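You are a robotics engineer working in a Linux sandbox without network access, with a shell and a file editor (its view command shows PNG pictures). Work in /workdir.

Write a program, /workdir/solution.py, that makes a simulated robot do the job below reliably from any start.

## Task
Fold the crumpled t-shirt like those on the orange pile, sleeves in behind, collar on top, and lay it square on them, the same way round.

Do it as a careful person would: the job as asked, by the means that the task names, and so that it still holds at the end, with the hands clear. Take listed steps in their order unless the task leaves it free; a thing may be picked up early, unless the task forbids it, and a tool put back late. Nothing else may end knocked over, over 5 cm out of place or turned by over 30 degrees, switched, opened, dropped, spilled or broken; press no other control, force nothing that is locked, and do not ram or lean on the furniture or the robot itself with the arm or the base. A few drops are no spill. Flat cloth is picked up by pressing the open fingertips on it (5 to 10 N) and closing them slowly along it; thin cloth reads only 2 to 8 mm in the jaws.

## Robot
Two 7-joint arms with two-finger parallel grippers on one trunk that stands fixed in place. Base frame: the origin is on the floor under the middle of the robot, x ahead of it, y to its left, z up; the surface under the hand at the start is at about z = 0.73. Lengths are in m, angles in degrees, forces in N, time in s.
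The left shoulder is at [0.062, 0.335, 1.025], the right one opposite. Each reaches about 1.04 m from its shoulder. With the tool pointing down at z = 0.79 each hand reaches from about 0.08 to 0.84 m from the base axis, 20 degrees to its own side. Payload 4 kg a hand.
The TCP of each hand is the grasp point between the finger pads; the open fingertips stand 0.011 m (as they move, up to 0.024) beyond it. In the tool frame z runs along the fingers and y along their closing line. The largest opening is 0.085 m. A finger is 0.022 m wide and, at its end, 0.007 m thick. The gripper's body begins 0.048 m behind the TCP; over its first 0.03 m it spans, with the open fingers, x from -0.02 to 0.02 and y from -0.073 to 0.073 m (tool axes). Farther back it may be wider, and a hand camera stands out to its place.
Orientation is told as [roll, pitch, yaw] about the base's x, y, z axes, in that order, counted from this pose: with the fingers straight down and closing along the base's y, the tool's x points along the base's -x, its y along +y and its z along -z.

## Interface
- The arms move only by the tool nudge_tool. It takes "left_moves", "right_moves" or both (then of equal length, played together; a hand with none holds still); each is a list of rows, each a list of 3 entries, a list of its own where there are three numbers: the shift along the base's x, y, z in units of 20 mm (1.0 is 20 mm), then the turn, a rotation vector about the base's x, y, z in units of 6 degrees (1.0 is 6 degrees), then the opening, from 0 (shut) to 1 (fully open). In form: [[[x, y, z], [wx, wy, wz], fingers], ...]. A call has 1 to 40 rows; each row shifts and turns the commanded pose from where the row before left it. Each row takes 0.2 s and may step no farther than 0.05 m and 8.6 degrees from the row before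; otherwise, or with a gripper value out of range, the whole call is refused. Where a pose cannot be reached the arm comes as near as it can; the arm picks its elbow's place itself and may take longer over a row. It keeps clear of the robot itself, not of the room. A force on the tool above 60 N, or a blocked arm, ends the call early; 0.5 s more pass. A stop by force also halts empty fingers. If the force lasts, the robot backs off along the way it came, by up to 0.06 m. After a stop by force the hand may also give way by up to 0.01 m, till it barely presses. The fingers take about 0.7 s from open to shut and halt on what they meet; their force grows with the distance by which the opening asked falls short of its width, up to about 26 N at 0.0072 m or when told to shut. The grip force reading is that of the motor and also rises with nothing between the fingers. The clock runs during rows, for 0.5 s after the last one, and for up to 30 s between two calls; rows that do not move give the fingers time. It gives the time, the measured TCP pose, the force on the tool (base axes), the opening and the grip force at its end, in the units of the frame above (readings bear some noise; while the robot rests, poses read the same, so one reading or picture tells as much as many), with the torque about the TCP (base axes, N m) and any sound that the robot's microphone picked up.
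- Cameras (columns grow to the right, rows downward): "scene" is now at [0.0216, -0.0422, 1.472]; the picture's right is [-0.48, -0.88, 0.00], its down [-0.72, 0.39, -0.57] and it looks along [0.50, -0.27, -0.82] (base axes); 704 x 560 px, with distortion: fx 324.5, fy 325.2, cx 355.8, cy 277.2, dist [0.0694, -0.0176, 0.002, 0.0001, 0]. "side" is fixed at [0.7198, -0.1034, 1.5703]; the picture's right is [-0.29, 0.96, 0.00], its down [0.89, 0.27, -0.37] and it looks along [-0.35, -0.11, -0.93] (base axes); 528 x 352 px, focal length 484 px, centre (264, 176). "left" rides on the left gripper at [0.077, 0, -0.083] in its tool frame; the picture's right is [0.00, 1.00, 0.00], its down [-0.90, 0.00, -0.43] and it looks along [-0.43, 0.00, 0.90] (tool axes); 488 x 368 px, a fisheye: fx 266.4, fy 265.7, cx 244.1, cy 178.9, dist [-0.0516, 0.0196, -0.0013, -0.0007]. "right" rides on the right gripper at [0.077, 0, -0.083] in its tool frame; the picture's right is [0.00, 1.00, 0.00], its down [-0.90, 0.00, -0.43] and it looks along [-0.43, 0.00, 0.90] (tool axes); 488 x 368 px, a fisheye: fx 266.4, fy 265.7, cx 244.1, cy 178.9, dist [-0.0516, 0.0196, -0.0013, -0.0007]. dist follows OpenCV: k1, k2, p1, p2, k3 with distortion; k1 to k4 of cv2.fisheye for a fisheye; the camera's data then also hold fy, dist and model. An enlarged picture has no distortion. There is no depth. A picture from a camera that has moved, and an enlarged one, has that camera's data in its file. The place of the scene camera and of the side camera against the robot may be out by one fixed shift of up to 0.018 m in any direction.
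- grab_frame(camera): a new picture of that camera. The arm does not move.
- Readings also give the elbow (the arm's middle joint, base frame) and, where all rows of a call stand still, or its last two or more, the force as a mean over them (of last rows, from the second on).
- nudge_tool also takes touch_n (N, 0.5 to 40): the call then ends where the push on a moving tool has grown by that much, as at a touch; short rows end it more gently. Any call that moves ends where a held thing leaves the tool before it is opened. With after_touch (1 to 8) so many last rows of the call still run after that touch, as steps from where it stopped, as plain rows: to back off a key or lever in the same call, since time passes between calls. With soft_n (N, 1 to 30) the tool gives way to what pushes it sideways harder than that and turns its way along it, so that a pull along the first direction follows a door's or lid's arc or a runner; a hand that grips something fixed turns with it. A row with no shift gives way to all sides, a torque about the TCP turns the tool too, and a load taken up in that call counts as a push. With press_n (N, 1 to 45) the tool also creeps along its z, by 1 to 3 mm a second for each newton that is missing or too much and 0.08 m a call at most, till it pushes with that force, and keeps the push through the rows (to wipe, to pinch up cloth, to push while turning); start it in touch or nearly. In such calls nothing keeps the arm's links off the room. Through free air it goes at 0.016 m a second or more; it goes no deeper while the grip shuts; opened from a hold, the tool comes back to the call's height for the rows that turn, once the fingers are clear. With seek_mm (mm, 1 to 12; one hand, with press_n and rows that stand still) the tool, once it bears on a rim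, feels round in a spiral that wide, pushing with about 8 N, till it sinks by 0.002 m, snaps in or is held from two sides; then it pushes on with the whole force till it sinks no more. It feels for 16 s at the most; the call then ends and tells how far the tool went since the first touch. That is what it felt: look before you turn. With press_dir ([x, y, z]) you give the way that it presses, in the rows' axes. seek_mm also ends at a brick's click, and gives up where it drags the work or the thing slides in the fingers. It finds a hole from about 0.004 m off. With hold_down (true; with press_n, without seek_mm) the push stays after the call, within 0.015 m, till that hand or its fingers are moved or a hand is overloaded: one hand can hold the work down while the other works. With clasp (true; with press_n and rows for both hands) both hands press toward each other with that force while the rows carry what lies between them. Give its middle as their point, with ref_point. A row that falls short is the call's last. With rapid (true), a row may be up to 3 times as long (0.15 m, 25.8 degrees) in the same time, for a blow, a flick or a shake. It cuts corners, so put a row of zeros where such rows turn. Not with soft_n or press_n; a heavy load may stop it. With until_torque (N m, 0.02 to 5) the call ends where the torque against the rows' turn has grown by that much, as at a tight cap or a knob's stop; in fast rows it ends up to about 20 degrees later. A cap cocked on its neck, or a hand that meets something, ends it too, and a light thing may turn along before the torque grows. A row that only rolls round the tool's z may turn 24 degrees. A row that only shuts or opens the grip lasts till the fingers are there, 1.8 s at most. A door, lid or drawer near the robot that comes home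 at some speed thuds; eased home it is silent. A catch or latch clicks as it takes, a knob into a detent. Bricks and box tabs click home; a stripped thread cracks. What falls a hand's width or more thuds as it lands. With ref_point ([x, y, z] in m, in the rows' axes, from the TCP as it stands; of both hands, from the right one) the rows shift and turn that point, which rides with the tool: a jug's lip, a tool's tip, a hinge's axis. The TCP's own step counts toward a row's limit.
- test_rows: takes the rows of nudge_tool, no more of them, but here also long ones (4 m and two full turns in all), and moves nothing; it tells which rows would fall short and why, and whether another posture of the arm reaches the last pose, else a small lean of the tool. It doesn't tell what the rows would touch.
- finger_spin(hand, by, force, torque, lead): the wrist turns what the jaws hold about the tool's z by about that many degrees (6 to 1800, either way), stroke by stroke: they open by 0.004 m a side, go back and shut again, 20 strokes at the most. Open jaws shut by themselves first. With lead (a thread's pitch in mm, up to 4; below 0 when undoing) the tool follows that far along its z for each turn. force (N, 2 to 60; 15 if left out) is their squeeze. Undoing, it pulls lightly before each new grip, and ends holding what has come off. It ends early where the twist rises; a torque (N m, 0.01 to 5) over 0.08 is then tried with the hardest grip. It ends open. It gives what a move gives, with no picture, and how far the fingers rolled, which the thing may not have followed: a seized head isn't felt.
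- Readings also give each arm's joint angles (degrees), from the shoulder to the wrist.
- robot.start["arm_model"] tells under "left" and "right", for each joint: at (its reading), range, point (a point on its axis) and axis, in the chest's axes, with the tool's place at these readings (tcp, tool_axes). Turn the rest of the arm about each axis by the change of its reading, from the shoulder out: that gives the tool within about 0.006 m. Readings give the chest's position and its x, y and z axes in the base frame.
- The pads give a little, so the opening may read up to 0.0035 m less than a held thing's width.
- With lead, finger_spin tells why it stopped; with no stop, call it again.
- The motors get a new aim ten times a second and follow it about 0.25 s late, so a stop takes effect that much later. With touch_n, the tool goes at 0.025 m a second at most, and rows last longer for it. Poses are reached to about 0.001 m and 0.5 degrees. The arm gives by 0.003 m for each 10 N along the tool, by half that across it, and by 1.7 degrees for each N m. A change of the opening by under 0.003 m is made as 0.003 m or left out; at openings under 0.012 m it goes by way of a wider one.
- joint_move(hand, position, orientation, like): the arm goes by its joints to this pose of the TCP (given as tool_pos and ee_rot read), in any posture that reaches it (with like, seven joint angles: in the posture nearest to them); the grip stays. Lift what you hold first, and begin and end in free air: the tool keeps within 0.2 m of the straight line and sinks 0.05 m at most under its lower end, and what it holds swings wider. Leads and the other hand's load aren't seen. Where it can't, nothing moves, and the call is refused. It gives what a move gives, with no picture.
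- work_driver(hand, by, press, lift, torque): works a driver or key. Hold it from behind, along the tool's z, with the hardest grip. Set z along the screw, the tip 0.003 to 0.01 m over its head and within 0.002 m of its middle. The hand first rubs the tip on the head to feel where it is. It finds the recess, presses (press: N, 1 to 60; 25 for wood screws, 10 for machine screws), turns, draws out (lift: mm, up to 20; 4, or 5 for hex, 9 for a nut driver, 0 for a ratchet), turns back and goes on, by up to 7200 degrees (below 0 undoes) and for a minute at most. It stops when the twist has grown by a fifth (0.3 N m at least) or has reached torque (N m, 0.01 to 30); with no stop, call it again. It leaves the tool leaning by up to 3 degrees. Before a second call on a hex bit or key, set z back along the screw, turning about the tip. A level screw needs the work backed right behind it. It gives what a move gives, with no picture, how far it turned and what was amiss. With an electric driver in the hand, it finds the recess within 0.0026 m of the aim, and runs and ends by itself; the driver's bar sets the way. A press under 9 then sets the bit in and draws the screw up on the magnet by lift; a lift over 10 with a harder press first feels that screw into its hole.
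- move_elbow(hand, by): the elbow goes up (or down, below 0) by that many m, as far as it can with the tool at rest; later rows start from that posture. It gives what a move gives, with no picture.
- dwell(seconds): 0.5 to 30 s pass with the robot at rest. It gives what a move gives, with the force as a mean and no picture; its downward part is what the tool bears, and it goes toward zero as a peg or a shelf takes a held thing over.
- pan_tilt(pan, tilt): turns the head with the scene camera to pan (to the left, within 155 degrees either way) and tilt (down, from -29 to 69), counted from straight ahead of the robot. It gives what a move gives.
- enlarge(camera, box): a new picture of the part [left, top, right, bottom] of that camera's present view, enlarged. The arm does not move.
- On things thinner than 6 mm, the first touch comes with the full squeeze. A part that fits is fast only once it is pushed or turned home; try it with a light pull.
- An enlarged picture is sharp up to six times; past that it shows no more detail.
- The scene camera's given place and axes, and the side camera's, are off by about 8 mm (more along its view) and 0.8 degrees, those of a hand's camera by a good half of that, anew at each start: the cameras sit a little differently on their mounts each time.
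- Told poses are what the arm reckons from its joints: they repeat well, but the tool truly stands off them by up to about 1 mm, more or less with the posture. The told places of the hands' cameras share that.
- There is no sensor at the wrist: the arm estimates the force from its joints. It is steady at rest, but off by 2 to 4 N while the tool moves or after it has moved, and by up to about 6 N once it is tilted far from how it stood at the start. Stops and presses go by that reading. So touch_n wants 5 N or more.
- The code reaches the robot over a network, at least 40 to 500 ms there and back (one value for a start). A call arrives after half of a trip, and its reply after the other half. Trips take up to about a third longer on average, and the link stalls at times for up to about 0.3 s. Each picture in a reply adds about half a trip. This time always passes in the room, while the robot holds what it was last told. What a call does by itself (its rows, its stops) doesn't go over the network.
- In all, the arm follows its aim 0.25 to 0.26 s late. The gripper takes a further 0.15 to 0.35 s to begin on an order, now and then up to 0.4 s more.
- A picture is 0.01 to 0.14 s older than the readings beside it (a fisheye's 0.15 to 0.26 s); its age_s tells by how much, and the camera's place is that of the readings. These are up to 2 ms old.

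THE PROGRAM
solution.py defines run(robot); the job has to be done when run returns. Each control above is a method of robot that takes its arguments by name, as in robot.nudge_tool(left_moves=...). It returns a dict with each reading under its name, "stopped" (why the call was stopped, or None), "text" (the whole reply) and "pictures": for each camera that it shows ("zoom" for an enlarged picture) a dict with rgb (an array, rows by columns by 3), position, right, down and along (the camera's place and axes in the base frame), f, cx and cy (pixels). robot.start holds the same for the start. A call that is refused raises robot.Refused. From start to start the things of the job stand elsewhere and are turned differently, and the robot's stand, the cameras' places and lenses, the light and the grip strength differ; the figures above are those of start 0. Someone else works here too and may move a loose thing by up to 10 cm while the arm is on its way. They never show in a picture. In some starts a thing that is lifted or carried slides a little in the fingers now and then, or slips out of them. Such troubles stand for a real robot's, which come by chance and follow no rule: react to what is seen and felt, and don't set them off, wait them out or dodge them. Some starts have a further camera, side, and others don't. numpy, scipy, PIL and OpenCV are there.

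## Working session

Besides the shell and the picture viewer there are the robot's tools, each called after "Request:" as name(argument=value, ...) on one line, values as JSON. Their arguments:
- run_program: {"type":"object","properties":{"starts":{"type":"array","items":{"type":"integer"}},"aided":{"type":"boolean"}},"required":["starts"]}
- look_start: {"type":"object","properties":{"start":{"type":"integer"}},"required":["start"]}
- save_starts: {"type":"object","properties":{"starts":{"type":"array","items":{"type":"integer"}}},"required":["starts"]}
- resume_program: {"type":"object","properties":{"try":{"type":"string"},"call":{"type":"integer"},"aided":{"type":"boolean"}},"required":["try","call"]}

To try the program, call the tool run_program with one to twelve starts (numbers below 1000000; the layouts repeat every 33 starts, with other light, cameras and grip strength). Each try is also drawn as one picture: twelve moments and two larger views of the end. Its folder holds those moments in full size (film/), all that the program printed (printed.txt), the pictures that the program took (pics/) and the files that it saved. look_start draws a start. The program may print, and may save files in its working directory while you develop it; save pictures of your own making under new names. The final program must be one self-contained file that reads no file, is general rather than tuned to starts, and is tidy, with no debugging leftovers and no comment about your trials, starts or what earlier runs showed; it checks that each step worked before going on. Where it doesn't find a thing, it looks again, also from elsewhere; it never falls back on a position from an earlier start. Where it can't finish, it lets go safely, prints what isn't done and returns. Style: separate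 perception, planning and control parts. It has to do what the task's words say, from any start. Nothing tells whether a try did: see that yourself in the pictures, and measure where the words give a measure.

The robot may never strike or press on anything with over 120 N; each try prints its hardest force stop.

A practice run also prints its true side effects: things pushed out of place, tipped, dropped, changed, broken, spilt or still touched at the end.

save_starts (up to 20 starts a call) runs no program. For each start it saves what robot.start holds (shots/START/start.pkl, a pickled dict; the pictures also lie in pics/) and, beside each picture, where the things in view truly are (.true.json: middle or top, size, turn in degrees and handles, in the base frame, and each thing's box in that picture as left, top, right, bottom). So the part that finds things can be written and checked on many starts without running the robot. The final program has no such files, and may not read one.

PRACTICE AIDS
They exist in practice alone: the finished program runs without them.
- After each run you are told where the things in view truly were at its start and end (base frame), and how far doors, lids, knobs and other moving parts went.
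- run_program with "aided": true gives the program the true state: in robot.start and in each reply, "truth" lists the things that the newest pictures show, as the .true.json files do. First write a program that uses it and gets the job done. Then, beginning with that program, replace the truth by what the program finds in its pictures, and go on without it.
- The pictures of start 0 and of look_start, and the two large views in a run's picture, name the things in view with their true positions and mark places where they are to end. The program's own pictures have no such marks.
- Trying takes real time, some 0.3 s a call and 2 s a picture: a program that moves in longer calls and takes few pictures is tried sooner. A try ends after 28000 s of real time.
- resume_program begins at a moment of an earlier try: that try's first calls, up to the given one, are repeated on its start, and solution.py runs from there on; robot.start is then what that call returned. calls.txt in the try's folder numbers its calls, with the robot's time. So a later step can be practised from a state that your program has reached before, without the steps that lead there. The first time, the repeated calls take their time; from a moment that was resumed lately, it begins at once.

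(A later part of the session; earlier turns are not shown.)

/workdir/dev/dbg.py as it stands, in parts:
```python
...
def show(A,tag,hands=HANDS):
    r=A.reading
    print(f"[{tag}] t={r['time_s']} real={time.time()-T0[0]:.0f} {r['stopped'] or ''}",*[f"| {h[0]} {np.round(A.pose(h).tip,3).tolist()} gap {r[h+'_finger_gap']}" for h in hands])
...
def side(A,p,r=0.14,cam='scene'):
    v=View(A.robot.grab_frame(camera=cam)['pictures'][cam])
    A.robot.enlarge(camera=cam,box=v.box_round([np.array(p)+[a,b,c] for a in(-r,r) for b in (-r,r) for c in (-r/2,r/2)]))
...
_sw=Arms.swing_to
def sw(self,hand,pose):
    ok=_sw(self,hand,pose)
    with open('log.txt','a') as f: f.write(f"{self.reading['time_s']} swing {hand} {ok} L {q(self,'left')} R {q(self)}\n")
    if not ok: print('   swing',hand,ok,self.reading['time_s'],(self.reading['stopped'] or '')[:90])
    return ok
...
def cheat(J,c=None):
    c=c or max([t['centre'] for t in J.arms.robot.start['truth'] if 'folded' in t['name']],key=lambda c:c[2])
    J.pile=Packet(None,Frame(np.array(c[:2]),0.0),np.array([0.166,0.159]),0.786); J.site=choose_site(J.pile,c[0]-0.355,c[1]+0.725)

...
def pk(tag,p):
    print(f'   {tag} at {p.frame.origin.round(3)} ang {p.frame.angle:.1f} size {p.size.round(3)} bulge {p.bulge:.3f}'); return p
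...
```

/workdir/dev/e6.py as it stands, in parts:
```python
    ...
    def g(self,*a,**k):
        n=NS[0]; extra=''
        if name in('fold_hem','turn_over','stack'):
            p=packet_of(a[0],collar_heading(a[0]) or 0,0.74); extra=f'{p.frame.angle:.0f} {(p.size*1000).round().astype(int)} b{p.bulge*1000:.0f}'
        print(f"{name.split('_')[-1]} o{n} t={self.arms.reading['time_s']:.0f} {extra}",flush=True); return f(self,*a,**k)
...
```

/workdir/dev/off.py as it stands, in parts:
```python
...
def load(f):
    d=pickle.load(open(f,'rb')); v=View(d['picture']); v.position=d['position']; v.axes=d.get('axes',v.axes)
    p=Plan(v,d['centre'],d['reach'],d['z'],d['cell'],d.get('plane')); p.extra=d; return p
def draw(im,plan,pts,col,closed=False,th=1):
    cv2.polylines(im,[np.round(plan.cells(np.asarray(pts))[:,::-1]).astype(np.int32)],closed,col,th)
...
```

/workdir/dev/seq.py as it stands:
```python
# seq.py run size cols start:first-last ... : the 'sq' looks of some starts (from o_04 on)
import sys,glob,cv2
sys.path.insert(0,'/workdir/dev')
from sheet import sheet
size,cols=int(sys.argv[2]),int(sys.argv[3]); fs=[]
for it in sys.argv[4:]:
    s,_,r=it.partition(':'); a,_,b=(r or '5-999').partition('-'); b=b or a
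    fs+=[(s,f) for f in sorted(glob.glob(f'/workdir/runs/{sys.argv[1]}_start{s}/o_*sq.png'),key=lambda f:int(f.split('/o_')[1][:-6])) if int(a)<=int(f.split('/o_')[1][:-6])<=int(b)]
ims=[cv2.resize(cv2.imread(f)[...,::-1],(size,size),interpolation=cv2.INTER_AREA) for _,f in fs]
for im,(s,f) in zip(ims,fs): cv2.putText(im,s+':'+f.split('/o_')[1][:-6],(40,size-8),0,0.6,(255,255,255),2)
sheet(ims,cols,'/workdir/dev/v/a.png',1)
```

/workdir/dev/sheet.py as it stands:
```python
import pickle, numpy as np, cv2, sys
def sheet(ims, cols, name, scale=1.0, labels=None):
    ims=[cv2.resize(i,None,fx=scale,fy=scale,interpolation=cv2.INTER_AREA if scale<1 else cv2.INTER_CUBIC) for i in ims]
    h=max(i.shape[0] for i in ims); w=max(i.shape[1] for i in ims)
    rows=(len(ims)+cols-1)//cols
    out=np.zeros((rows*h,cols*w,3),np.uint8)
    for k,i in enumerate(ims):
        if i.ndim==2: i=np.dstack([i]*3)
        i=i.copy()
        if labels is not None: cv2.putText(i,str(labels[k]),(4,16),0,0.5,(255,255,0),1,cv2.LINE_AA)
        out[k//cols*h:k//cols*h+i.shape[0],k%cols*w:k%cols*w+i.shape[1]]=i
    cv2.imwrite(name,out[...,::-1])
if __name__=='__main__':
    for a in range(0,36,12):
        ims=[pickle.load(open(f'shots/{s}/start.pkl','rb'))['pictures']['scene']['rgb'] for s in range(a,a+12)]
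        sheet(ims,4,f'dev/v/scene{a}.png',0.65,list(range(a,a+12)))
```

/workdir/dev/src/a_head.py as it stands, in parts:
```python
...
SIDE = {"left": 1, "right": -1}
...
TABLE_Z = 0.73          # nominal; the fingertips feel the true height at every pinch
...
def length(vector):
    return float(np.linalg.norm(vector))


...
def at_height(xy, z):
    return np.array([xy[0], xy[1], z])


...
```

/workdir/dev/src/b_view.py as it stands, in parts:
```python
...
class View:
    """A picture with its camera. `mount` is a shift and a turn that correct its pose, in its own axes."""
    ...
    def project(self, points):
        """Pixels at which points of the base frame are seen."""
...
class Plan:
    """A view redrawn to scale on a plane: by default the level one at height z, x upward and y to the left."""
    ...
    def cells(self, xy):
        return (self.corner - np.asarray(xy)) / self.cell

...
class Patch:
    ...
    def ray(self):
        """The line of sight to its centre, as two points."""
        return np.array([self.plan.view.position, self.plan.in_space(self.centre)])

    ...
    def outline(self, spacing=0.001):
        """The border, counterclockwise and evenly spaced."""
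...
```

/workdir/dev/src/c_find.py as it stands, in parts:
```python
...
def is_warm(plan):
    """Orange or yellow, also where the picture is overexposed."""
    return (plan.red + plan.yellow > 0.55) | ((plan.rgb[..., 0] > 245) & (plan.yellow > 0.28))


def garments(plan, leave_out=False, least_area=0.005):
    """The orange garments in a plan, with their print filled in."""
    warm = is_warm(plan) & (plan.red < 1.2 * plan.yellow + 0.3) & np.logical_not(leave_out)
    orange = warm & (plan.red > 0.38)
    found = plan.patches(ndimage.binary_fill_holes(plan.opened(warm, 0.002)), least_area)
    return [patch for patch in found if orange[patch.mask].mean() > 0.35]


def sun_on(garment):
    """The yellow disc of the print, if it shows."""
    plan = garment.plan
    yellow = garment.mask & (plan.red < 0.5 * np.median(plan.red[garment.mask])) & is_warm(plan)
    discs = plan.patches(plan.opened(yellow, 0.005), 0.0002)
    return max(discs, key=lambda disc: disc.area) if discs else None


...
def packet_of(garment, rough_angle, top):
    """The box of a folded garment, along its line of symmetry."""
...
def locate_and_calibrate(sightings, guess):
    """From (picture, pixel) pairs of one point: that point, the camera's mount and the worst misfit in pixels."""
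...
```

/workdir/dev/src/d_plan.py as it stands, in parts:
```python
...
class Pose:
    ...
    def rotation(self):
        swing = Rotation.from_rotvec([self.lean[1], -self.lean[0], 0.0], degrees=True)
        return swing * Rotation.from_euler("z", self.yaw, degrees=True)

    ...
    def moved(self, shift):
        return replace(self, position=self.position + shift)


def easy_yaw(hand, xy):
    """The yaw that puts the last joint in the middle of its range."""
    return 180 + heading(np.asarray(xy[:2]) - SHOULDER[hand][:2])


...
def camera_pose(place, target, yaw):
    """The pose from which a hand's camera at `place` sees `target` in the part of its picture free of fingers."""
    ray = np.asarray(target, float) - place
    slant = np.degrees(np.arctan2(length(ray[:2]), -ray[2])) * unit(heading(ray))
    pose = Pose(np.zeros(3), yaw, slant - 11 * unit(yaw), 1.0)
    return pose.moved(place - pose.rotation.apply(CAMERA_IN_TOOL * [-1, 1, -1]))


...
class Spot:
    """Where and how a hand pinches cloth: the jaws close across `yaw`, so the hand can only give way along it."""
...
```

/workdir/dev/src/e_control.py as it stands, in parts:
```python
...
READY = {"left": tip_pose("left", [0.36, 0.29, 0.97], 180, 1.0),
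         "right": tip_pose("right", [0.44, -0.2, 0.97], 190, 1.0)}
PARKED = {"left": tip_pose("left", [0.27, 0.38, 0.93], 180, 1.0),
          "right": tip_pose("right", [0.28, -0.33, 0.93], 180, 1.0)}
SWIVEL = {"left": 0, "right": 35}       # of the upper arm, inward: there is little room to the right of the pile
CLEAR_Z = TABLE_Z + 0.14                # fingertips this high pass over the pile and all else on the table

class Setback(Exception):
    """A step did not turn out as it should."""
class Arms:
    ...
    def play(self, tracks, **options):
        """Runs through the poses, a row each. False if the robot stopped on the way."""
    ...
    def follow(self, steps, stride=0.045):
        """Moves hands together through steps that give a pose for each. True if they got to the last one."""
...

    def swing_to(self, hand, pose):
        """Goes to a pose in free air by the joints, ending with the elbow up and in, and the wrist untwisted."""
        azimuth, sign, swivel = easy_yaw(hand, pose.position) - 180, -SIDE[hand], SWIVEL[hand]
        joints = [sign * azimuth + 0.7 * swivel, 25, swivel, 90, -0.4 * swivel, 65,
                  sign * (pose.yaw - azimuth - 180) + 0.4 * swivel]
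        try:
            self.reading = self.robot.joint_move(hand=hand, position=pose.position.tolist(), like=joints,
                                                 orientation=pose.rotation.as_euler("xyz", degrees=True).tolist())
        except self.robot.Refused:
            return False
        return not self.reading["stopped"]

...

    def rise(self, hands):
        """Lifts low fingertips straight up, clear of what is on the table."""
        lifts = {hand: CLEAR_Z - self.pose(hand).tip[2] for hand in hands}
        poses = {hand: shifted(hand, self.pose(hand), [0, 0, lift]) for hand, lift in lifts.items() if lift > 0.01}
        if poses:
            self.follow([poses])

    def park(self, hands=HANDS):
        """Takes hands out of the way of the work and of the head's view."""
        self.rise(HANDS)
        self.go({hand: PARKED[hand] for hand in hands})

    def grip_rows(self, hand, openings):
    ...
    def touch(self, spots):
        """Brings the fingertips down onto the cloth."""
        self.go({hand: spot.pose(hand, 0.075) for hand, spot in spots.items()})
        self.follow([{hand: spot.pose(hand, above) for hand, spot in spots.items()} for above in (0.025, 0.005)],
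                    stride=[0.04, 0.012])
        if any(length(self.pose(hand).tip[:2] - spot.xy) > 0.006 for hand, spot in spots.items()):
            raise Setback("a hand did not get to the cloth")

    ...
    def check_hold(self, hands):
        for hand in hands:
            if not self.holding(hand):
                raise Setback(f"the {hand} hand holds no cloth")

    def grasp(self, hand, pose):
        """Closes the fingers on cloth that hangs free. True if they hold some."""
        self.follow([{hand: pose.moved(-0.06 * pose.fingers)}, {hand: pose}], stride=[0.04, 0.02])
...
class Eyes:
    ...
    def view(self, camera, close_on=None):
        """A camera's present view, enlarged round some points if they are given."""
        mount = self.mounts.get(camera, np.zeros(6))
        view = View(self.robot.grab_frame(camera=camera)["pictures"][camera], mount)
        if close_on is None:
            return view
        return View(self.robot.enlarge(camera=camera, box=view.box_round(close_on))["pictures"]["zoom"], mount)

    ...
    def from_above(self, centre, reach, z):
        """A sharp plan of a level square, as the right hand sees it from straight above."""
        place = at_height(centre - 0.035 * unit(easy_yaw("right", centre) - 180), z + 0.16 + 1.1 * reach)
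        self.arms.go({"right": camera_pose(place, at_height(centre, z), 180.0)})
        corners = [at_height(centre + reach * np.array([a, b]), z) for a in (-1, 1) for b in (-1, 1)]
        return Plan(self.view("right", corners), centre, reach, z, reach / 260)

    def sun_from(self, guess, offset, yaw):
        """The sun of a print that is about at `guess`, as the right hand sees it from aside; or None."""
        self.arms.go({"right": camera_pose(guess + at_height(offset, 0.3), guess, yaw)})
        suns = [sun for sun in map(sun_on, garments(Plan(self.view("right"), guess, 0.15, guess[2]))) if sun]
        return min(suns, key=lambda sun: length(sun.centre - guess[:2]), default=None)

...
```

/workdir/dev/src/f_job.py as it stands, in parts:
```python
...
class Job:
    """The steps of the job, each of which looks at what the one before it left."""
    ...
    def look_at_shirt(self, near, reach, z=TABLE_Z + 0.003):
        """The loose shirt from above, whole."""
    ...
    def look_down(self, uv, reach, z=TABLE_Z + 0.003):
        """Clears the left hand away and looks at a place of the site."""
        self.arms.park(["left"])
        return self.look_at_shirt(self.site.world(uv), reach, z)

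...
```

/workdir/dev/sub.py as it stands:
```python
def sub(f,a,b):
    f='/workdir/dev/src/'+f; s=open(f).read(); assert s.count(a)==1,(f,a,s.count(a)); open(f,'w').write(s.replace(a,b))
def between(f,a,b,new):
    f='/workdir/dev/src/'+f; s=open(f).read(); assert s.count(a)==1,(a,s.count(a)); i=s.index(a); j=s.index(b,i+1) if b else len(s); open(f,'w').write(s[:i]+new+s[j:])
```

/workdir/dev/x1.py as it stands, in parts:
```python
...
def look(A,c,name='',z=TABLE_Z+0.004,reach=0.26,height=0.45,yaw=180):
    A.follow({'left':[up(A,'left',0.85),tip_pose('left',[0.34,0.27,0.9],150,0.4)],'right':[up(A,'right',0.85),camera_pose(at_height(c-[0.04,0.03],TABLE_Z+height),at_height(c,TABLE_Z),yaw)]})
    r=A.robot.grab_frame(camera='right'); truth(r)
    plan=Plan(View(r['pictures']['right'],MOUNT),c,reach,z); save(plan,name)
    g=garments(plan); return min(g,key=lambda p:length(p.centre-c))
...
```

```bash
cd /workdir; cat > dev/q3.py <<'E'
import sys,re
for l in open(f'/workdir/runs/{sys.argv[1]}/log.txt'):
    t=float(l.split()[0])
    if len(sys.argv)>2 and not float(sys.argv[2])<=t<=float(sys.argv[3]): continue
    m=re.findall(r'(\[[^\]]*\]) yaw (-?\d+) q (\[[^\]]*\]) el (\[[^\]]*\])',l)
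    o=[]
    for p,y,q,e in m:
        q=eval(q); p=eval(p); e=eval(e); o.append(f"{p[0]:.2f},{p[1]:.2f},{p[2]:.2f} y{y} q2 {q[1]} q3 {q[2]} ey {e[1]}")
    print(f"{t:.0f}",'SW' if 'swing' in l else 'PR' if 'press' in l else '',' | '.join(o))
E
python3 dev/q3.py 035_start116 0 256 | cut -c1-110; grep -n "" runs/035_start116/calls.txt | sed -n '95,125p' | cut -c1-120
```

```text
3  0.36,0.29,0.99 y0 q2 3 q3 7 ey 0.33 | 0.40,-0.48,0.99 y0 q2 15 q3 44 ey -0.32
14 SW 0.36,0.29,0.99 y180 q2 4 q3 -16 ey 0.34 | 0.40,-0.48,0.99 y0 q2 15 q3 44 ey -0.32
17  0.36,0.29,0.99 y180 q2 3 q3 -15 ey 0.34 | 0.44,-0.20,0.99 y360 q2 23 q3 62 ey -0.18
27 SW 0.36,0.29,0.99 y180 q2 3 q3 -15 ey 0.34 | 0.44,-0.20,0.99 y190 q2 17 q3 32 ey -0.25
29  0.27,0.38,0.95 y180 q2 -6 q3 -4 ey 0.32 | 0.28,-0.33,0.95 y180 q2 -8 q3 38 ey -0.37
33  0.27,0.38,0.95 y180 q2 -5 q3 -4 ey 0.32 | 0.50,-0.39,1.00 y190 q2 13 q3 39 ey -0.27
36  0.27,0.38,0.95 y180 q2 -5 q3 -4 ey 0.32 | 0.54,-0.48,1.01 y255 q2 19 q3 -6 ey -0.38
39 SW 0.27,0.38,0.95 y180 q2 -5 q3 -4 ey 0.32 | 0.54,-0.48,1.01 y255 q2 21 q3 38 ey -0.31
43  0.27,0.38,0.95 y180 q2 -5 q3 -4 ey 0.32 | 0.53,-0.42,0.99 y125 q2 32 q3 76 ey -0.17
46  0.27,0.38,0.95 y180 q2 -5 q3 -4 ey 0.32 | 0.51,-0.49,0.99 y180 q2 21 q3 52 ey -0.3
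47  0.27,0.38,0.95 y180 q2 -5 q3 -4 ey 0.32 | 0.50,-0.47,1.00 y180 q2 17 q3 54 ey -0.29
50  0.27,0.38,0.95 y180 q2 -6 q3 -4 ey 0.32 | 0.28,-0.33,0.95 y180 q2 -9 q3 43 ey -0.38
54  0.27,0.38,0.95 y180 q2 -6 q3 -3 ey 0.32 | 0.49,-0.23,0.97 y180 q2 15 q3 43 ey -0.25
58  0.27,0.38,0.95 y180 q2 -6 q3 -3 ey 0.32 | 0.62,-0.28,0.83 y178 q2 48 q3 32 ey -0.22
60  0.27,0.38,0.95 y180 q2 -6 q3 -3 ey 0.32 | 0.62,-0.28,0.76 y178 q2 54 q3 30 ey -0.21
64 PR 0.27,0.38,0.95 y180 q2 -6 q3 -3 ey 0.32 | 0.62,-0.28,0.76 y178 q2 55 q3 30 ey -0.21
68  0.27,0.38,0.95 y180 q2 -6 q3 -3 ey 0.32 | 0.44,-0.21,1.30 y243 q2 5 q3 19 ey -0.31
71  0.40,0.12,0.97 y230 q2 14 q3 -16 ey 0.34 | 0.44,-0.21,1.30 y243 q2 5 q3 19 ey -0.31
73  0.45,0.00,0.91 y270 q2 48 q3 -30 ey 0.41 | 0.44,-0.21,1.30 y243 q2 5 q3 19 ey -0.31
74  0.45,0.00,0.90 y270 q2 48 q3 -30 ey 0.41 | 0.44,-0.21,1.30 y243 q2 6 q3 19 ey -0.31
78  0.45,0.00,0.90 y270 q2 48 q3 -30 ey 0.41 | 0.44,-0.21,1.30 y153 q2 6 q3 24 ey -0.31
79  0.45,0.00,0.90 y270 q2 48 q3 -30 ey 0.41 | 0.44,-0.21,1.30 y140 q2 6 q3 24 ey -0.31
82  0.41,-0.16,0.93 y270 q2 47 q3 -36 ey 0.3 | 0.44,-0.21,1.30 y140 q2 6 q3 24 ey -0.31
94  0.41,-0.16,0.93 y270 q2 47 q3 -36 ey 0.3 | 0.44,-0.21,1.30 y140 q2 6 q3 24 ey -0.31
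100  0.40,0.12,0.76 y270 q2 42 q3 -22 ey 0.35 | 0.40,-0.25,0.77 y200 q2 35 q3 11 ey -0.25
103  0.38,0.12,0.83 y270 q2 28 q3 -14 ey 0.33 | 0.38,-0.25,0.84 y200 q2 23 q3 19 ey -0.25
104  0.38,0.12,0.89 y270 q2 20 q3 -9 ey 0.32 | 0.38,-0.25,0.89 y200 q2 16 q3 22 ey -0.27
107  0.27,0.38,0.95 y180 q2 -6 q3 1 ey 0.33 | 0.38,-0.25,0.89 y200 q2 16 q3 22 ey -0.27
110  0.27,0.38,0.95 y180 q2 -6 q3 1 ey 0.33 | 0.43,-0.08,1.06 y180 q2 9 q3 19 ey -0.28
116  0.40,0.12,0.83 y126 q2 31 q3 -19 ey 0.27 | 0.52,-0.05,0.83 y306 q2 44 q3 -11 ey -0.21
118  0.39,0.12,0.76 y126 q2 39 q3 -13 ey 0.23 | 0.52,-0.04,0.76 y306 q2 50 q3 -9 ey -0.19
126 PR 0.39,0.12,0.76 y126 q2 40 q3 -13 ey 0.23 | 0.52,-0.04,0.76 y306 q2 51 q3 -9 ey -0.19
132  0.68,0.11,0.77 y98 q2 66 q3 -22 ey 0.26 | 0.72,-0.21,0.76 y278 q2 66 q3 -3 ey -0.27
134  0.71,0.11,0.84 y98 q2 67 q3 -22 ey 0.25 | 0.75,-0.21,0.83 y278 q2 66 q3 -3 ey -0.28
136  0.71,0.11,0.89 y98 q2 62 q3 -22 ey 0.25 | 0.75,-0.21,0.89 y278 q2 61 q3 -3 ey -0.28
139  0.27,0.38,0.95 y180 q2 -6 q3 -5 ey 0.32 | 0.75,-0.21,0.89 y278 q2 61 q3 -3 ey -0.28
141 SW 0.27,0.38,0.95 y180 q2 -6 q3 -5 ey 0.32 | 0.75,-0.21,0.89 y278 q2 61 q3 15 ey -0.25
144  0.27,0.38,0.95 y180 q2 -6 q3 -5 ey 0.32 | 0.54,-0.08,1.06 y180 q2 24 q3 42 ey -0.19
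149  0.46,-0.01,0.83 y186 q2 44 q3 -16 ey 0.19 | 0.48,-0.20,0.83 y187 q2 36 q3 31 ey -0.18
150  0.46,-0.01,0.76 y186 q2 50 q3 -15 ey 0.17 | 0.48,-0.20,0.76 y186 q2 43 q3 26 ey -0.17
154 PR 0.38,0.03,0.76 y186 q2 43 q3 -12 ey 0.17 | 0.37,-0.16,0.76 y186 q2 38 q3 21 ey -0.16
155  0.38,0.03,0.89 y186 q2 28 q3 -18 ey 0.23 | 0.37,-0.16,0.89 y186 q2 20 q3 37 ey -0.21
158  0.27,0.38,0.95 y180 q2 -6 q3 2 ey 0.33 | 0.37,-0.16,0.89 y186 q2 20 q3 37 ey -0.21
160  0.27,0.38,0.95 y180 q2 -6 q3 2 ey 0.33 | 0.44,-0.08,1.06 y180 q2 12 q3 43 ey -0.25
165  0.36,-0.18,0.83 y179 q2 48 q3 -12 ey 0.06 | 0.58,-0.25,0.83 y179 q2 45 q3 33 ey -0.2
167  0.36,-0.18,0.76 y179 q2 54 q3 -9 ey 0.04 | 0.58,-0.25,0.76 y179 q2 51 q3 29 ey -0.19
176 PR 0.36,-0.18,0.76 y179 q2 54 q3 -9 ey 0.04 | 0.58,-0.25,0.76 y179 q2 51 q3 29 ey -0.19
179  0.36,-0.12,0.77 y179 q2 47 q3 -8 ey 0.08 | 0.58,-0.08,0.77 y179 q2 55 q3 30 ey -0.11
182  0.36,-0.10,0.84 y179 q2 38 q3 -10 ey 0.12 | 0.58,-0.06,0.84 y179 q2 51 q3 33 ey -0.11
187  0.36,-0.10,0.89 y179 q2 84 q3 -112 ey 0.15 | 0.58,-0.06,0.89 y179 q2 47 q3 35 ey -0.12
188  0.36,-0.10,0.89 y179 q2 84 q3 -112 ey 0.15 | 0.58,-0.06,0.89 y179 q2 47 q3 35 ey -0.12
195 SW 0.36,0.29,0.99 y180 q2 4 q3 -25 ey 0.34 | 0.58,-0.06,0.89 y179 q2 47 q3 35 ey -0.12
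196  0.27,0.38,0.95 y180 q2 -6 q3 -13 ey 0.32 | 0.58,-0.06,0.89 y179 q2 47 q3 35 ey -0.12
199  0.27,0.38,0.95 y180 q2 -6 q3 -13 ey 0.32 | 0.44,-0.08,1.06 y180 q2 12 q3 44 ey -0.25
204  0.57,0.11,0.83 y181 q2 48 q3 -17 ey 0.26 | 0.36,0.03,0.83 y181 q2 36 q3 33 ey -0.08
205  0.57,0.10,0.76 y181 q2 54 q3 -15 ey 0.24 | 0.36,0.03,0.76 y181 q2 44 q3 27 ey -0.05
210 PR 0.58,0.10,0.76 y181 q2 54 q3 -15 ey 0.25 | 0.36,0.03,0.76 y181 q2 44 q3 27 ey -0.05
214  0.58,-0.08,0.77 y181 q2 65 q3 -13 ey 0.12 | 0.36,-0.03,0.77 y181 q2 39 q3 25 ey -0.08
217  0.58,-0.11,0.84 y181 q2 63 q3 -13 ey 0.11 | 0.36,-0.04,0.84 y181 q2 29 q3 33 ey -0.13
218  0.58,-0.11,0.89 y181 q2 61 q3 -13 ey 0.12 | 0.36,-0.05,0.89 y181 q2 23 q3 38 ey -0.17
222  0.27,0.38,0.95 y180 q2 -6 q3 -2 ey 0.32 | 0.36,-0.05,0.89 y181 q2 23 q3 38 ey -0.17
224  0.27,0.38,0.95 y180 q2 -6 q3 -2 ey 0.32 | 0.44,-0.08,1.06 y180 q2 12 q3 44 ey -0.24
228  0.36,-0.01,0.83 y269 q2 31 q3 -3 ey 0.2 | 0.35,-0.13,0.83 y89 q2 29 q3 42 ey -0.17
230  0.36,-0.01,0.76 y269 q2 41 q3 -8 ey 0.17 | 0.35,-0.13,0.76 y89 q2 39 q3 32 ey -0.14
238 PR 0.36,-0.02,0.76 y269 q2 41 q3 -8 ey 0.18 | 0.35,-0.13,0.76 y89 q2 39 q3 32 ey -0.14
243  0.66,-0.02,0.78 y269 q2 63 q3 4 ey 0.17 | 0.66,-0.14,0.78 y89 q2 61 q3 39 ey -0.16
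246  0.68,-0.02,0.85 y269 q2 62 q3 5 ey 0.18 | 0.68,-0.14,0.85 y89 q2 58 q3 41 ey -0.17
247  0.68,-0.02,0.89 y269 q2 61 q3 6 ey 0.18 | 0.68,-0.14,0.89 y89 q2 56 q3 42 ey -0.18
251  0.27,0.38,0.96 y180 q2 -6 q3 6 ey 0.33 | 0.68,-0.14,0.89 y89 q2 56 q3 42 ey -0.18
254  0.27,0.38,0.96 y180 q2 -6 q3 6 ey 0.33 | 0.52,-0.08,0.98 y180 q2 25 q3 40 ey -0.18
95:95 247.1 s nudge_tool
96:96 251.3 s nudge_tool
97:97 254.4 s nudge_tool
98:98 254.6 s grab_frame
99:99 254.8 s enlarge
100:100 259.1 s nudge_tool
101:101 260.6 s nudge_tool
102:102 264.9 s nudge_tool
103:103 271.0 s nudge_tool
104:104 274.7 s nudge_tool
105:105 275.9 s nudge_tool
106:106 279.1 s nudge_tool
107:107 282.2 s nudge_tool
108:108 282.4 s grab_frame
109:109 282.7 s enlarge
110:110 285.4 s nudge_tool
111:111 285.7 s grab_frame
112:112 286.0 s enlarge
113:113 291.2 s nudge_tool
114:114 292.8 s nudge_tool
115:115 296.3 s nudge_tool
116:116 305.5 s nudge_tool
117:117 308.2 s nudge_tool
118:118 310.3 s nudge_tool
119:119 310.5 s grab_frame
120:120 310.8 s enlarge
121:121 312.8 s nudge_tool
122:122 314.3 s nudge_tool
123:123 317.6 s nudge_tool
124:124 318.9 s nudge_tool
125:125 321.6 s nudge_tool
```

```bash
cd /workdir; cat runs/035_start116/printed.txt | head -30; python3 - <<'E'
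import json
d=json.load(open('/workdir/shots/26/pics/'+sorted(f for f in __import__('os').listdir('/workdir/shots/26/pics') if 'scene.true' in f)[0]))
for t in (d if isinstance(d,list) else d.get('things',d)): print({k:t[k] for k in t if k in('name','centre','size','top_z','top')})
E
```

```text
diagonal o4 t=54 
shoulders o8 t=110 
hem o9 t=144 
side o10 t=160 
   short 188.2 {'left': 0.491}
side o11 t=199 
hem o12 t=224 -1 [349 149] b6
over o13 t=254 -0 [172 151] b5
stack o14 t=282 -177 [174 155] b8
   o16 off [-10  -2] 3.1 over 15
   pull [43 61] [12  0]
   o17 off [-1 11] 1.4 over 10
   height 0.820 pile 0.786
DONE 326.1
   pull [-71  61] [17 16]
   o18 off [-6 20] -6.1 over 18
   pull [  0 -61] [ 16 -18]
   o19 off [ 1 -6] -1.8 over 12
{'name': 'crumpled t-shirt', 'centre': [0.704, -0.288, 0.75], 'top_z': 0.791}
{'name': 'folded orange t-shirt', 'centre': [0.71, -0.536, 0.78], 'size': [0.163, 0.178, 0.02]}
{'name': 'folded orange t-shirt', 'centre': [0.716, -0.531, 0.76], 'size': [0.163, 0.178, 0.02]}
{'name': 'folded orange t-shirt', 'centre': [0.708, -0.54, 0.74], 'size': [0.163, 0.178, 0.02]}
{'name': 'red peg', 'centre': [0.62, 0.187, 0.774], 'size': [0.016, 0.016, 0.08]}
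{'name': 'red peg', 'centre': [0.66, 0.187, 0.774], 'size': [0.016, 0.016, 0.08]}
{'name': 'red peg', 'centre': [0.7, 0.187, 0.774], 'size': [0.016, 0.016, 0.08]}
```

```bash
cd /workdir; cat dev/off.py; ls runs/035_start111/pics | head -20; head -12 runs/035_start111/printed.txt; cat runs/035_start111/pics/$(ls runs/035_start111/pics | grep right.json | head -1)
```

```text
import sys,glob,pickle,os
src=''.join(open(f).read() for f in sorted(glob.glob('/workdir/dev/src/*.py')))+open('/workdir/dev/dbg.py').read()
exec(compile(src,'src','exec'),globals())
sys.path.insert(0,'/workdir/dev')
from sheet import sheet
def load(f):
    d=pickle.load(open(f,'rb')); v=View(d['picture']); v.position=d['position']; v.axes=d.get('axes',v.axes)
    p=Plan(v,d['centre'],d['reach'],d['z'],d['cell'],d.get('plane')); p.extra=d; return p
def draw(im,plan,pts,col,closed=False,th=1):
    cv2.polylines(im,[np.round(plan.cells(np.asarray(pts))[:,::-1]).astype(np.int32)],closed,col,th)
def dot(im,plan,p,col,r=3):
    a,b=plan.cells(p[:2]); cv2.circle(im,(int(b),int(a)),r,col,-1)
000_left.json
000_left.png
000_right.json
000_right.png
000_scene.json
000_scene.png
000_side.json
000_side.png
009_scene.json
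009_scene.png
011_right.json
011_right.png
014_right.json
014_right.png
018_right.json
018_right.png
020_right.json
020_right.png
029_scene.json
029_scene.png
Trying again, as the views of the pile disagree.
Trying again, as the views of the pile disagree.
Trying again, as the views of the pile disagree.
Trying again, as the views of the pile disagree.
Trying again, as the views of the pile disagree.
diagonal o10 t=182 
shoulders o14 t=242 
hem o15 t=275 
side o16 t=290 
side o17 t=315 
hem o18 t=340 2 [348 142] b11
over o19 t=363 1 [172 147] b5
{"position": [0.3891, -0.4188, 1.1387], "right": [-0.0022, 1.0, -0.0018], "down": [0.9016, 0.0027, 0.4324], "along": [0.4324, -0.0007, -0.9016], "f": 266.4, "cx": 244.1, "cy": 178.9, "fy": 265.7, "dist": [-0.0516, 0.0196, -0.0013, -0.0007], "model": "fisheye", "age_s": 0.163}
```

```bash
cd /workdir; cat > dev/cal.py <<'E'
exec(open('/workdir/dev/off.py').read())
import json
def pic(f):
    d=json.load(open(f[:-4]+'.json')); d['rgb']=cv2.imread(f)[...,::-1].copy(); return d
run=sys.argv[1]; guess=np.array([float(a) for a in sys.argv[2:4]]+[0.79])
fs=sorted(glob.glob(f'/workdir/runs/{run}/pics/*_right.png'))[1:5]
S=[]; ims=[]
for f in fs:
    p=Plan(View(pic(f)),guess,0.15,0.79); suns=[s for s in map(sun_on,garments(p)) if s]
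    s=min(suns,key=lambda s:length(s.centre-guess[:2])); S.append((p.view.picture,p.view.project(s.ray[1])))
    im=p.rgb.copy(); draw(im,p,s.outline(),(0,255,0),True); ims.append(im); print(f[-14:],s.centre.round(4),s.area,p.view.picture['age_s'])
pl,m,mis=locate_and_calibrate(S,guess); print(pl,m,mis)
for a,b in S: print(View(a,m).project(pl)-b)
sheet(ims,4,'/workdir/dev/v/a.png',1)
E
python3 - <<'E'
import json,glob
for s in (12,):
    d=json.load(open(glob.glob(f'/workdir/shots/{s}/pics/*scene.true.json')[0]))
    print([t['centre'] for t in (d if isinstance(d,list) else d['things']) if 'folded' in t['name']])
E
python3 dev/cal.py 035_start111 0.56 -0.386; grep -n "" runs/035_start111/calls.txt | sed -n '8,24p'
```

```text
[[0.66, -0.436, 0.78], [0.665, -0.432, 0.76], [0.658, -0.44, 0.74]]
/011_right.png [ 0.6349 -0.4283] 0.001684 0.176
/014_right.png [ 0.6269 -0.427 ] 0.000839 0.188
/018_right.png [ 0.634  -0.4297] 0.001782 0.177
/020_right.png [ 0.6254 -0.429 ] 0.0008399999999999999 0.161
[ 0.6289014  -0.43038794  0.79132027] [ 2.58918966e-03 -3.89363946e-03 -5.61148540e-04  1.72344285e-02
 -9.96364328e-05 -9.78438843e-04] 4.262683351596394
[-0.64923649  3.04080752]
[0.31097385 0.96558399]
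[1.50115789 0.63227491]
[-1.15533253 -4.26268335]
8:8 28.5 s nudge_tool
9:9 28.7 s grab_frame
10:10 31.2 s nudge_tool
11:11 31.4 s grab_frame
12:12 34.3 s joint_move
13:13 38.4 s nudge_tool
14:14 38.6 s grab_frame
15:15 40.9 s nudge_tool
16:16 41.1 s grab_frame
17:17 43.2 s nudge_tool
18:18 45.1 s joint_move
19:19 46.9 s nudge_tool
20:20 49.3 s joint_move
21:21 51.1 s nudge_tool
22:22 52.2 s pan_tilt
23:23 52.4 s grab_frame
24:24 54.8 s nudge_tool
```

```bash
cd /workdir; python3 dev/cal.py 035_start111 0.64 -0.43
```

```text
/011_right.png [ 0.6349 -0.4284] 0.001682 0.176
/014_right.png [ 0.6269 -0.427 ] 0.000839 0.188
/018_right.png [ 0.634  -0.4297] 0.001782 0.177
/020_right.png [ 0.6254 -0.429 ] 0.0008399999999999999 0.161
[ 0.62889955 -0.43038623  0.79132987] [ 2.58858114e-03 -3.89479294e-03 -5.61340443e-04  1.72436500e-02
 -9.93928411e-05 -9.80108358e-04] 4.263417251599307
[-0.64949836  3.04267094]
[0.31168883 0.96536278]
[1.50142199 0.63157099]
[-1.15605826 -4.26341725]
```

View /workdir/dev/v/a.png

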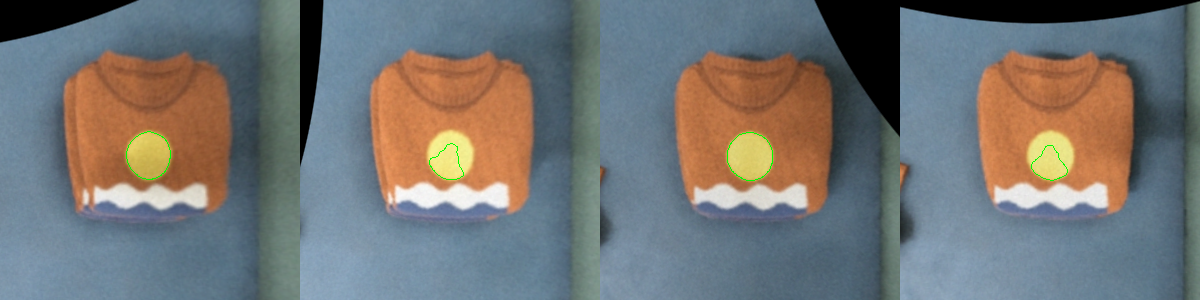

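```bash
cd /workdir; cat >> dev/cal.py <<'E'
for f in fs:
    p=Plan(View(pic(f)),guess,0.15,0.79); g=max(garments(p),key=lambda g:g.area)
    for xy in ([0.648,-0.435],[0.62,-0.43],[0.66,-0.47],[0.598,-0.43],[0.58,-0.43],[0.55,-0.43]):
        r,c=p.cells(xy).astype(int); print(p.rgb[r,c],p.red[r,c].round(2),p.yellow[r,c].round(2),end=' | ')
    print('med',np.median(p.red[g.mask]),np.median(p.yellow[g.mask]))
E
python3 dev/cal.py 035_start111 0.64 -0.43 | tail -4
```

```text
[219 198  92] 0.1 0.75 | [198 172  76] 0.14 0.78 | [164 100  62] 0.48 0.47 | [218 213 200] 0.03 0.06 | [ 85  98 130] -0.14 -0.27 | [ 94 119 138] -0.23 -0.14 | med 0.4769206 0.47328663
[243 237 141] 0.03 0.51 | [247 233 129] 0.06 0.58 | [201 125  78] 0.47 0.46 | [247 242 234] 0.02 0.04 | [ 98 117 155] -0.17 -0.27 | [110 135 158] -0.21 -0.15 | med 0.46012497 0.46618223
[220 201 106] 0.08 0.62 | [216 201 103] 0.08 0.66 | [163  98  59] 0.5 0.48 | [220 213 203] 0.04 0.05 | [ 82  98 132] -0.17 -0.29 | [ 90 111 127] -0.2 -0.13 | med 0.47857714 0.48438215
[236 229 136] 0.03 0.51 | [230 216 115] 0.06 0.6 | [189 115  70] 0.48 0.48 | [236 231 222] 0.03 0.04 | [ 93 110 148] -0.16 -0.29 | [112 133 152] -0.17 -0.13 | med 0.4671054 0.47716737
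```

```bash
cd /workdir; cp -r dev/src dev/src_035
python3 - <<'E'
exec(open('dev/sub.py').read())
sub('dev/src/c_find.py','''    yellow = garment.mask & (plan.red < 0.5 * np.median(plan.red[garment.mask])) & is_warm(plan)
''','''    yellow = (garment.mask & (plan.red < 0.5 * np.median(plan.red[garment.mask]))
              & (plan.yellow > 0.55 * np.median(plan.yellow[garment.mask])))
''')
f='dev/src/e_control.py'
sub(f,'''SWIVEL = {"left": 0, "right": 35}       # of the upper arm, inward: there is little room to the right of the pile
''','')
s=open(f).read()
a=s.index('    def swing_to('); b=s.index('    def rise(')
s=s[:a]+'''    def swing_to(self, hand, pose, swivel=0.0):
        """Goes to a pose in free air by the joints, which undoes the drift of the elbow and the twist of the wrist.
        The elbow ends up, turned inward by `swivel`."""
        azimuth, sign = easy_yaw(hand, pose.position) - 180, -SIDE[hand]
        joints = [sign * azimuth + 0.7 * swivel, 25, swivel, 90, -0.4 * swivel, 65,
                  sign * (pose.yaw - azimuth - 180) + 0.4 * swivel]
        try:
            self.reading = self.robot.joint_move(hand=hand, position=pose.position.tolist(), like=joints,
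                                                 orientation=pose.rotation.as_euler("xyz", degrees=True).tolist())
        except self.robot.Refused:
            return False
        return not self.reading["stopped"]

    def go(self, poses):
        """Takes empty hands through free air; where the straight way fails, by way of their ready posture."""
        if self.follow([poses]):
            return
        for hand, pose in poses.items():
            if length(self.pose(hand).position - pose.position) > 0.01:
                self.rise([hand])
                if not (self.swing_to(hand, READY[hand]) and self.follow([{hand: pose}])):
                    raise Setback(f"the {hand} hand cannot get to {pose.position.round(2)}")

    def aim_camera(self, pose):
        """Takes the right hand to a pose for a look. By the pile, its elbow has to keep in from the wall."""
        self.rise(["right"])
        if not self.swing_to("right", pose, np.interp(pose.position[1], [-0.3, -0.15], [25, 8])):
            self.go({"right": pose})
        if self.opening["right"] < 1:
            self.follow([{"right": pose}])

'''+s[b:]
s=s.replace('''        self.go({hand: PARKED[hand] for hand in hands})
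''','''        for hand in hands:
            if hand == "left":
                self.go({hand: PARKED[hand]})
            if hand == "right" or abs(self.reading["left_joint angles"][2]) > 40:
                self.swing_to(hand, PARKED[hand])
''')
s=s.replace('self.arms.go({"right": camera_pose(place, at_height(centre, z), 180.0)})','self.arms.aim_camera(camera_pose(place, at_height(centre, z), 180.0))')
s=s.replace('self.arms.go({"right": camera_pose(guess + at_height(offset, 0.3), guess, yaw)})','self.arms.aim_camera(camera_pose(guess + at_height(offset, 0.3), guess, yaw))')
open(f,'w').write(s)
sub('dev/dbg.py','def sw(self,hand,pose):\n    ok=_sw(self,hand,pose)','def sw(self,hand,pose,*a):\n    ok=_sw(self,hand,pose,*a)')
E
cat > dev/e8.py <<'E'
def spin(J,p,by,end,yaw0,opening=1.0,n=6):
    A=J.arms; c=p.frame.origin
    s=Spot(c,yaw0,opening=opening,z=TABLE_Z+0.008); A.touch({'right':s}); p0=A.pose('right')
    shares=np.r_[0,0,0,np.linspace(0.02,1,int(abs(by)/7)),1]
    A.play({'right':[replace(p0,yaw=p0.yaw+by*k).moved(at_height((end-c)*k,0)) for k in shares]},press_n=n)
    show(A,'spun',['right']); side(A,A.pose('right').tip,0.15)
    return J.look_at_shirt(end,0.16,TABLE_Z+0.012)
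def run(robot):
    J=Job(robot); cheat(J,[0.61,-0.486,0.78]); A=J.arms
    g=J.look_down((0.25,0),0.16,TABLE_Z+0.012); p=pk('before',packet_of(g,0,TABLE_Z))
    g=spin(J,p,-180,np.array([0.55,-0.12]),280); p=pk('after',packet_of(g,180,TABLE_Z))
    g=spin(J,p,-90,np.array([0.55,-0.12]),190); p=pk('after',packet_of(g,90,TABLE_Z))
E
sh dev/mk.sh dev/e8.py; python3 dev/cal.py 035_start111 0.64 -0.43 | sed -n 1,6p
```

```text
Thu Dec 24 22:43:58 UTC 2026
/011_right.png [ 0.6349 -0.4284] 0.001682 0.176
/014_right.png [ 0.6269 -0.427 ] 0.000839 0.188
/018_right.png [ 0.634  -0.4297] 0.001782 0.177
/020_right.png [ 0.6254 -0.429 ] 0.0008399999999999999 0.161
[ 0.62889955 -0.43038623  0.79132987] [ 2.58858114e-03 -3.89479294e-03 -5.61340443e-04  1.72436500e-02
 -9.93928411e-05 -9.80108358e-04] 4.263417251599307Traceback (most recent call last):
  File "<stdin>", line 2, in <module>
  File "<string>", line 2, in sub
FileNotFoundError: [Errno 2] No such file or directory: '/workdir/dev/src/dev/src/c_find.py'
```

Request:
resume_program(try="035_start116", call=97)

```text
start 116: the program ran to its end; ended at 282 s after 20 calls; force stops 0; side effects: none; picture: runs/036_start116/film.png
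truly, at the start (base frame, m): crumpled t-shirt middle [0.565, -0.209, 0.75], its own corners (two of the hem, then the upper outer ends) [[0.631, -0.303, 0.732], [0.529, -0.236, 0.731], [0.562, -0.142, 0.731], [0.645, -0.213, 0.737]], the middle of its top edge [0.589, -0.249, 0.742], 27% lying open; folded orange t-shirt middle [0.61, -0.486, 0.78], turned -90.0 degrees; folded orange t-shirt middle [0.616, -0.481, 0.76], turned -89.0 degrees; folded orange t-shirt middle [0.608, -0.49, 0.74], turned -91.0 degrees; red peg middle [0.52, 0.237, 0.774], turned -90.0 degrees; red peg middle [0.56, 0.237, 0.774], turned -90.0 degrees; red peg middle [0.6, 0.237, 0.774], turned -90.0 degrees
truly, at the end (base frame, m): crumpled t-shirt middle [0.555, -0.128, 0.741], its own corners (two of the hem, then the upper outer ends) [[0.51, -0.034, 0.733], [0.469, -0.072, 0.732], [0.563, -0.115, 0.757], [0.555, -0.141, 0.745]], the middle of its top edge [0.501, -0.079, 0.732], 29% lying open; red peg middle [0.52, 0.237, 0.774], turned -90.0 degrees; red peg middle [0.56, 0.237, 0.774], turned -90.0 degrees; red peg middle [0.6, 0.237, 0.774], turned -90.0 degrees; folded orange t-shirt middle [0.61, -0.486, 0.78], turned -90.0 degrees; red peg middle [0.64, 0.237, 0.774], turned -90.0 degrees; folded orange t-shirt middle [0.616, -0.481, 0.76], turned -89.0 degrees; folded orange t-shirt middle [0.608, -0.49, 0.74], turned -91.0 degrees
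   before at [ 0.611 -0.073] ang 2.0 size [0.178 0.153] bulge 0.005
   short 266.2 {'right': 0.019}
[spun] t=266.2 real=774  | r [0.552, -0.117, 0.724] gap 0.0851
   after at [ 0.558 -0.125] ang 163.5 size [0.22  0.139] bulge 0.042
   short 277.8 {'right': 0.018}
[spun] t=277.8 real=829  | r [0.55, -0.121, 0.725] gap 0.0855
   after at [ 0.546 -0.117] ang 83.0 size [0.219 0.14 ] bulge 0.042
```

```bash
cd /workdir; cat dev/sub.py; python3 dev/seq.py 036 450 3 116:1-9; ls runs/036_start116/pics
```

```text
def sub(f,a,b):
    f='/workdir/dev/src/'+f; s=open(f).read(); assert s.count(a)==1,(f,a,s.count(a)); open(f,'w').write(s.replace(a,b))
def between(f,a,b,new):
    f='/workdir/dev/src/'+f; s=open(f).read(); assert s.count(a)==1,(a,s.count(a)); i=s.index(a); j=s.index(b,i+1) if b else len(s); open(f,'w').write(s[:i]+new+s[j:])
127_right.json
127_right.png
128_zoom.json
128_zoom.png
133_scene.json
133_scene.png
134_zoom.json
134_zoom.png
136_right.json
136_right.png
137_zoom.json
137_zoom.png
141_scene.json
141_scene.png
142_zoom.json
142_zoom.png
144_right.json
144_right.png
145_zoom.json
145_zoom.png
```

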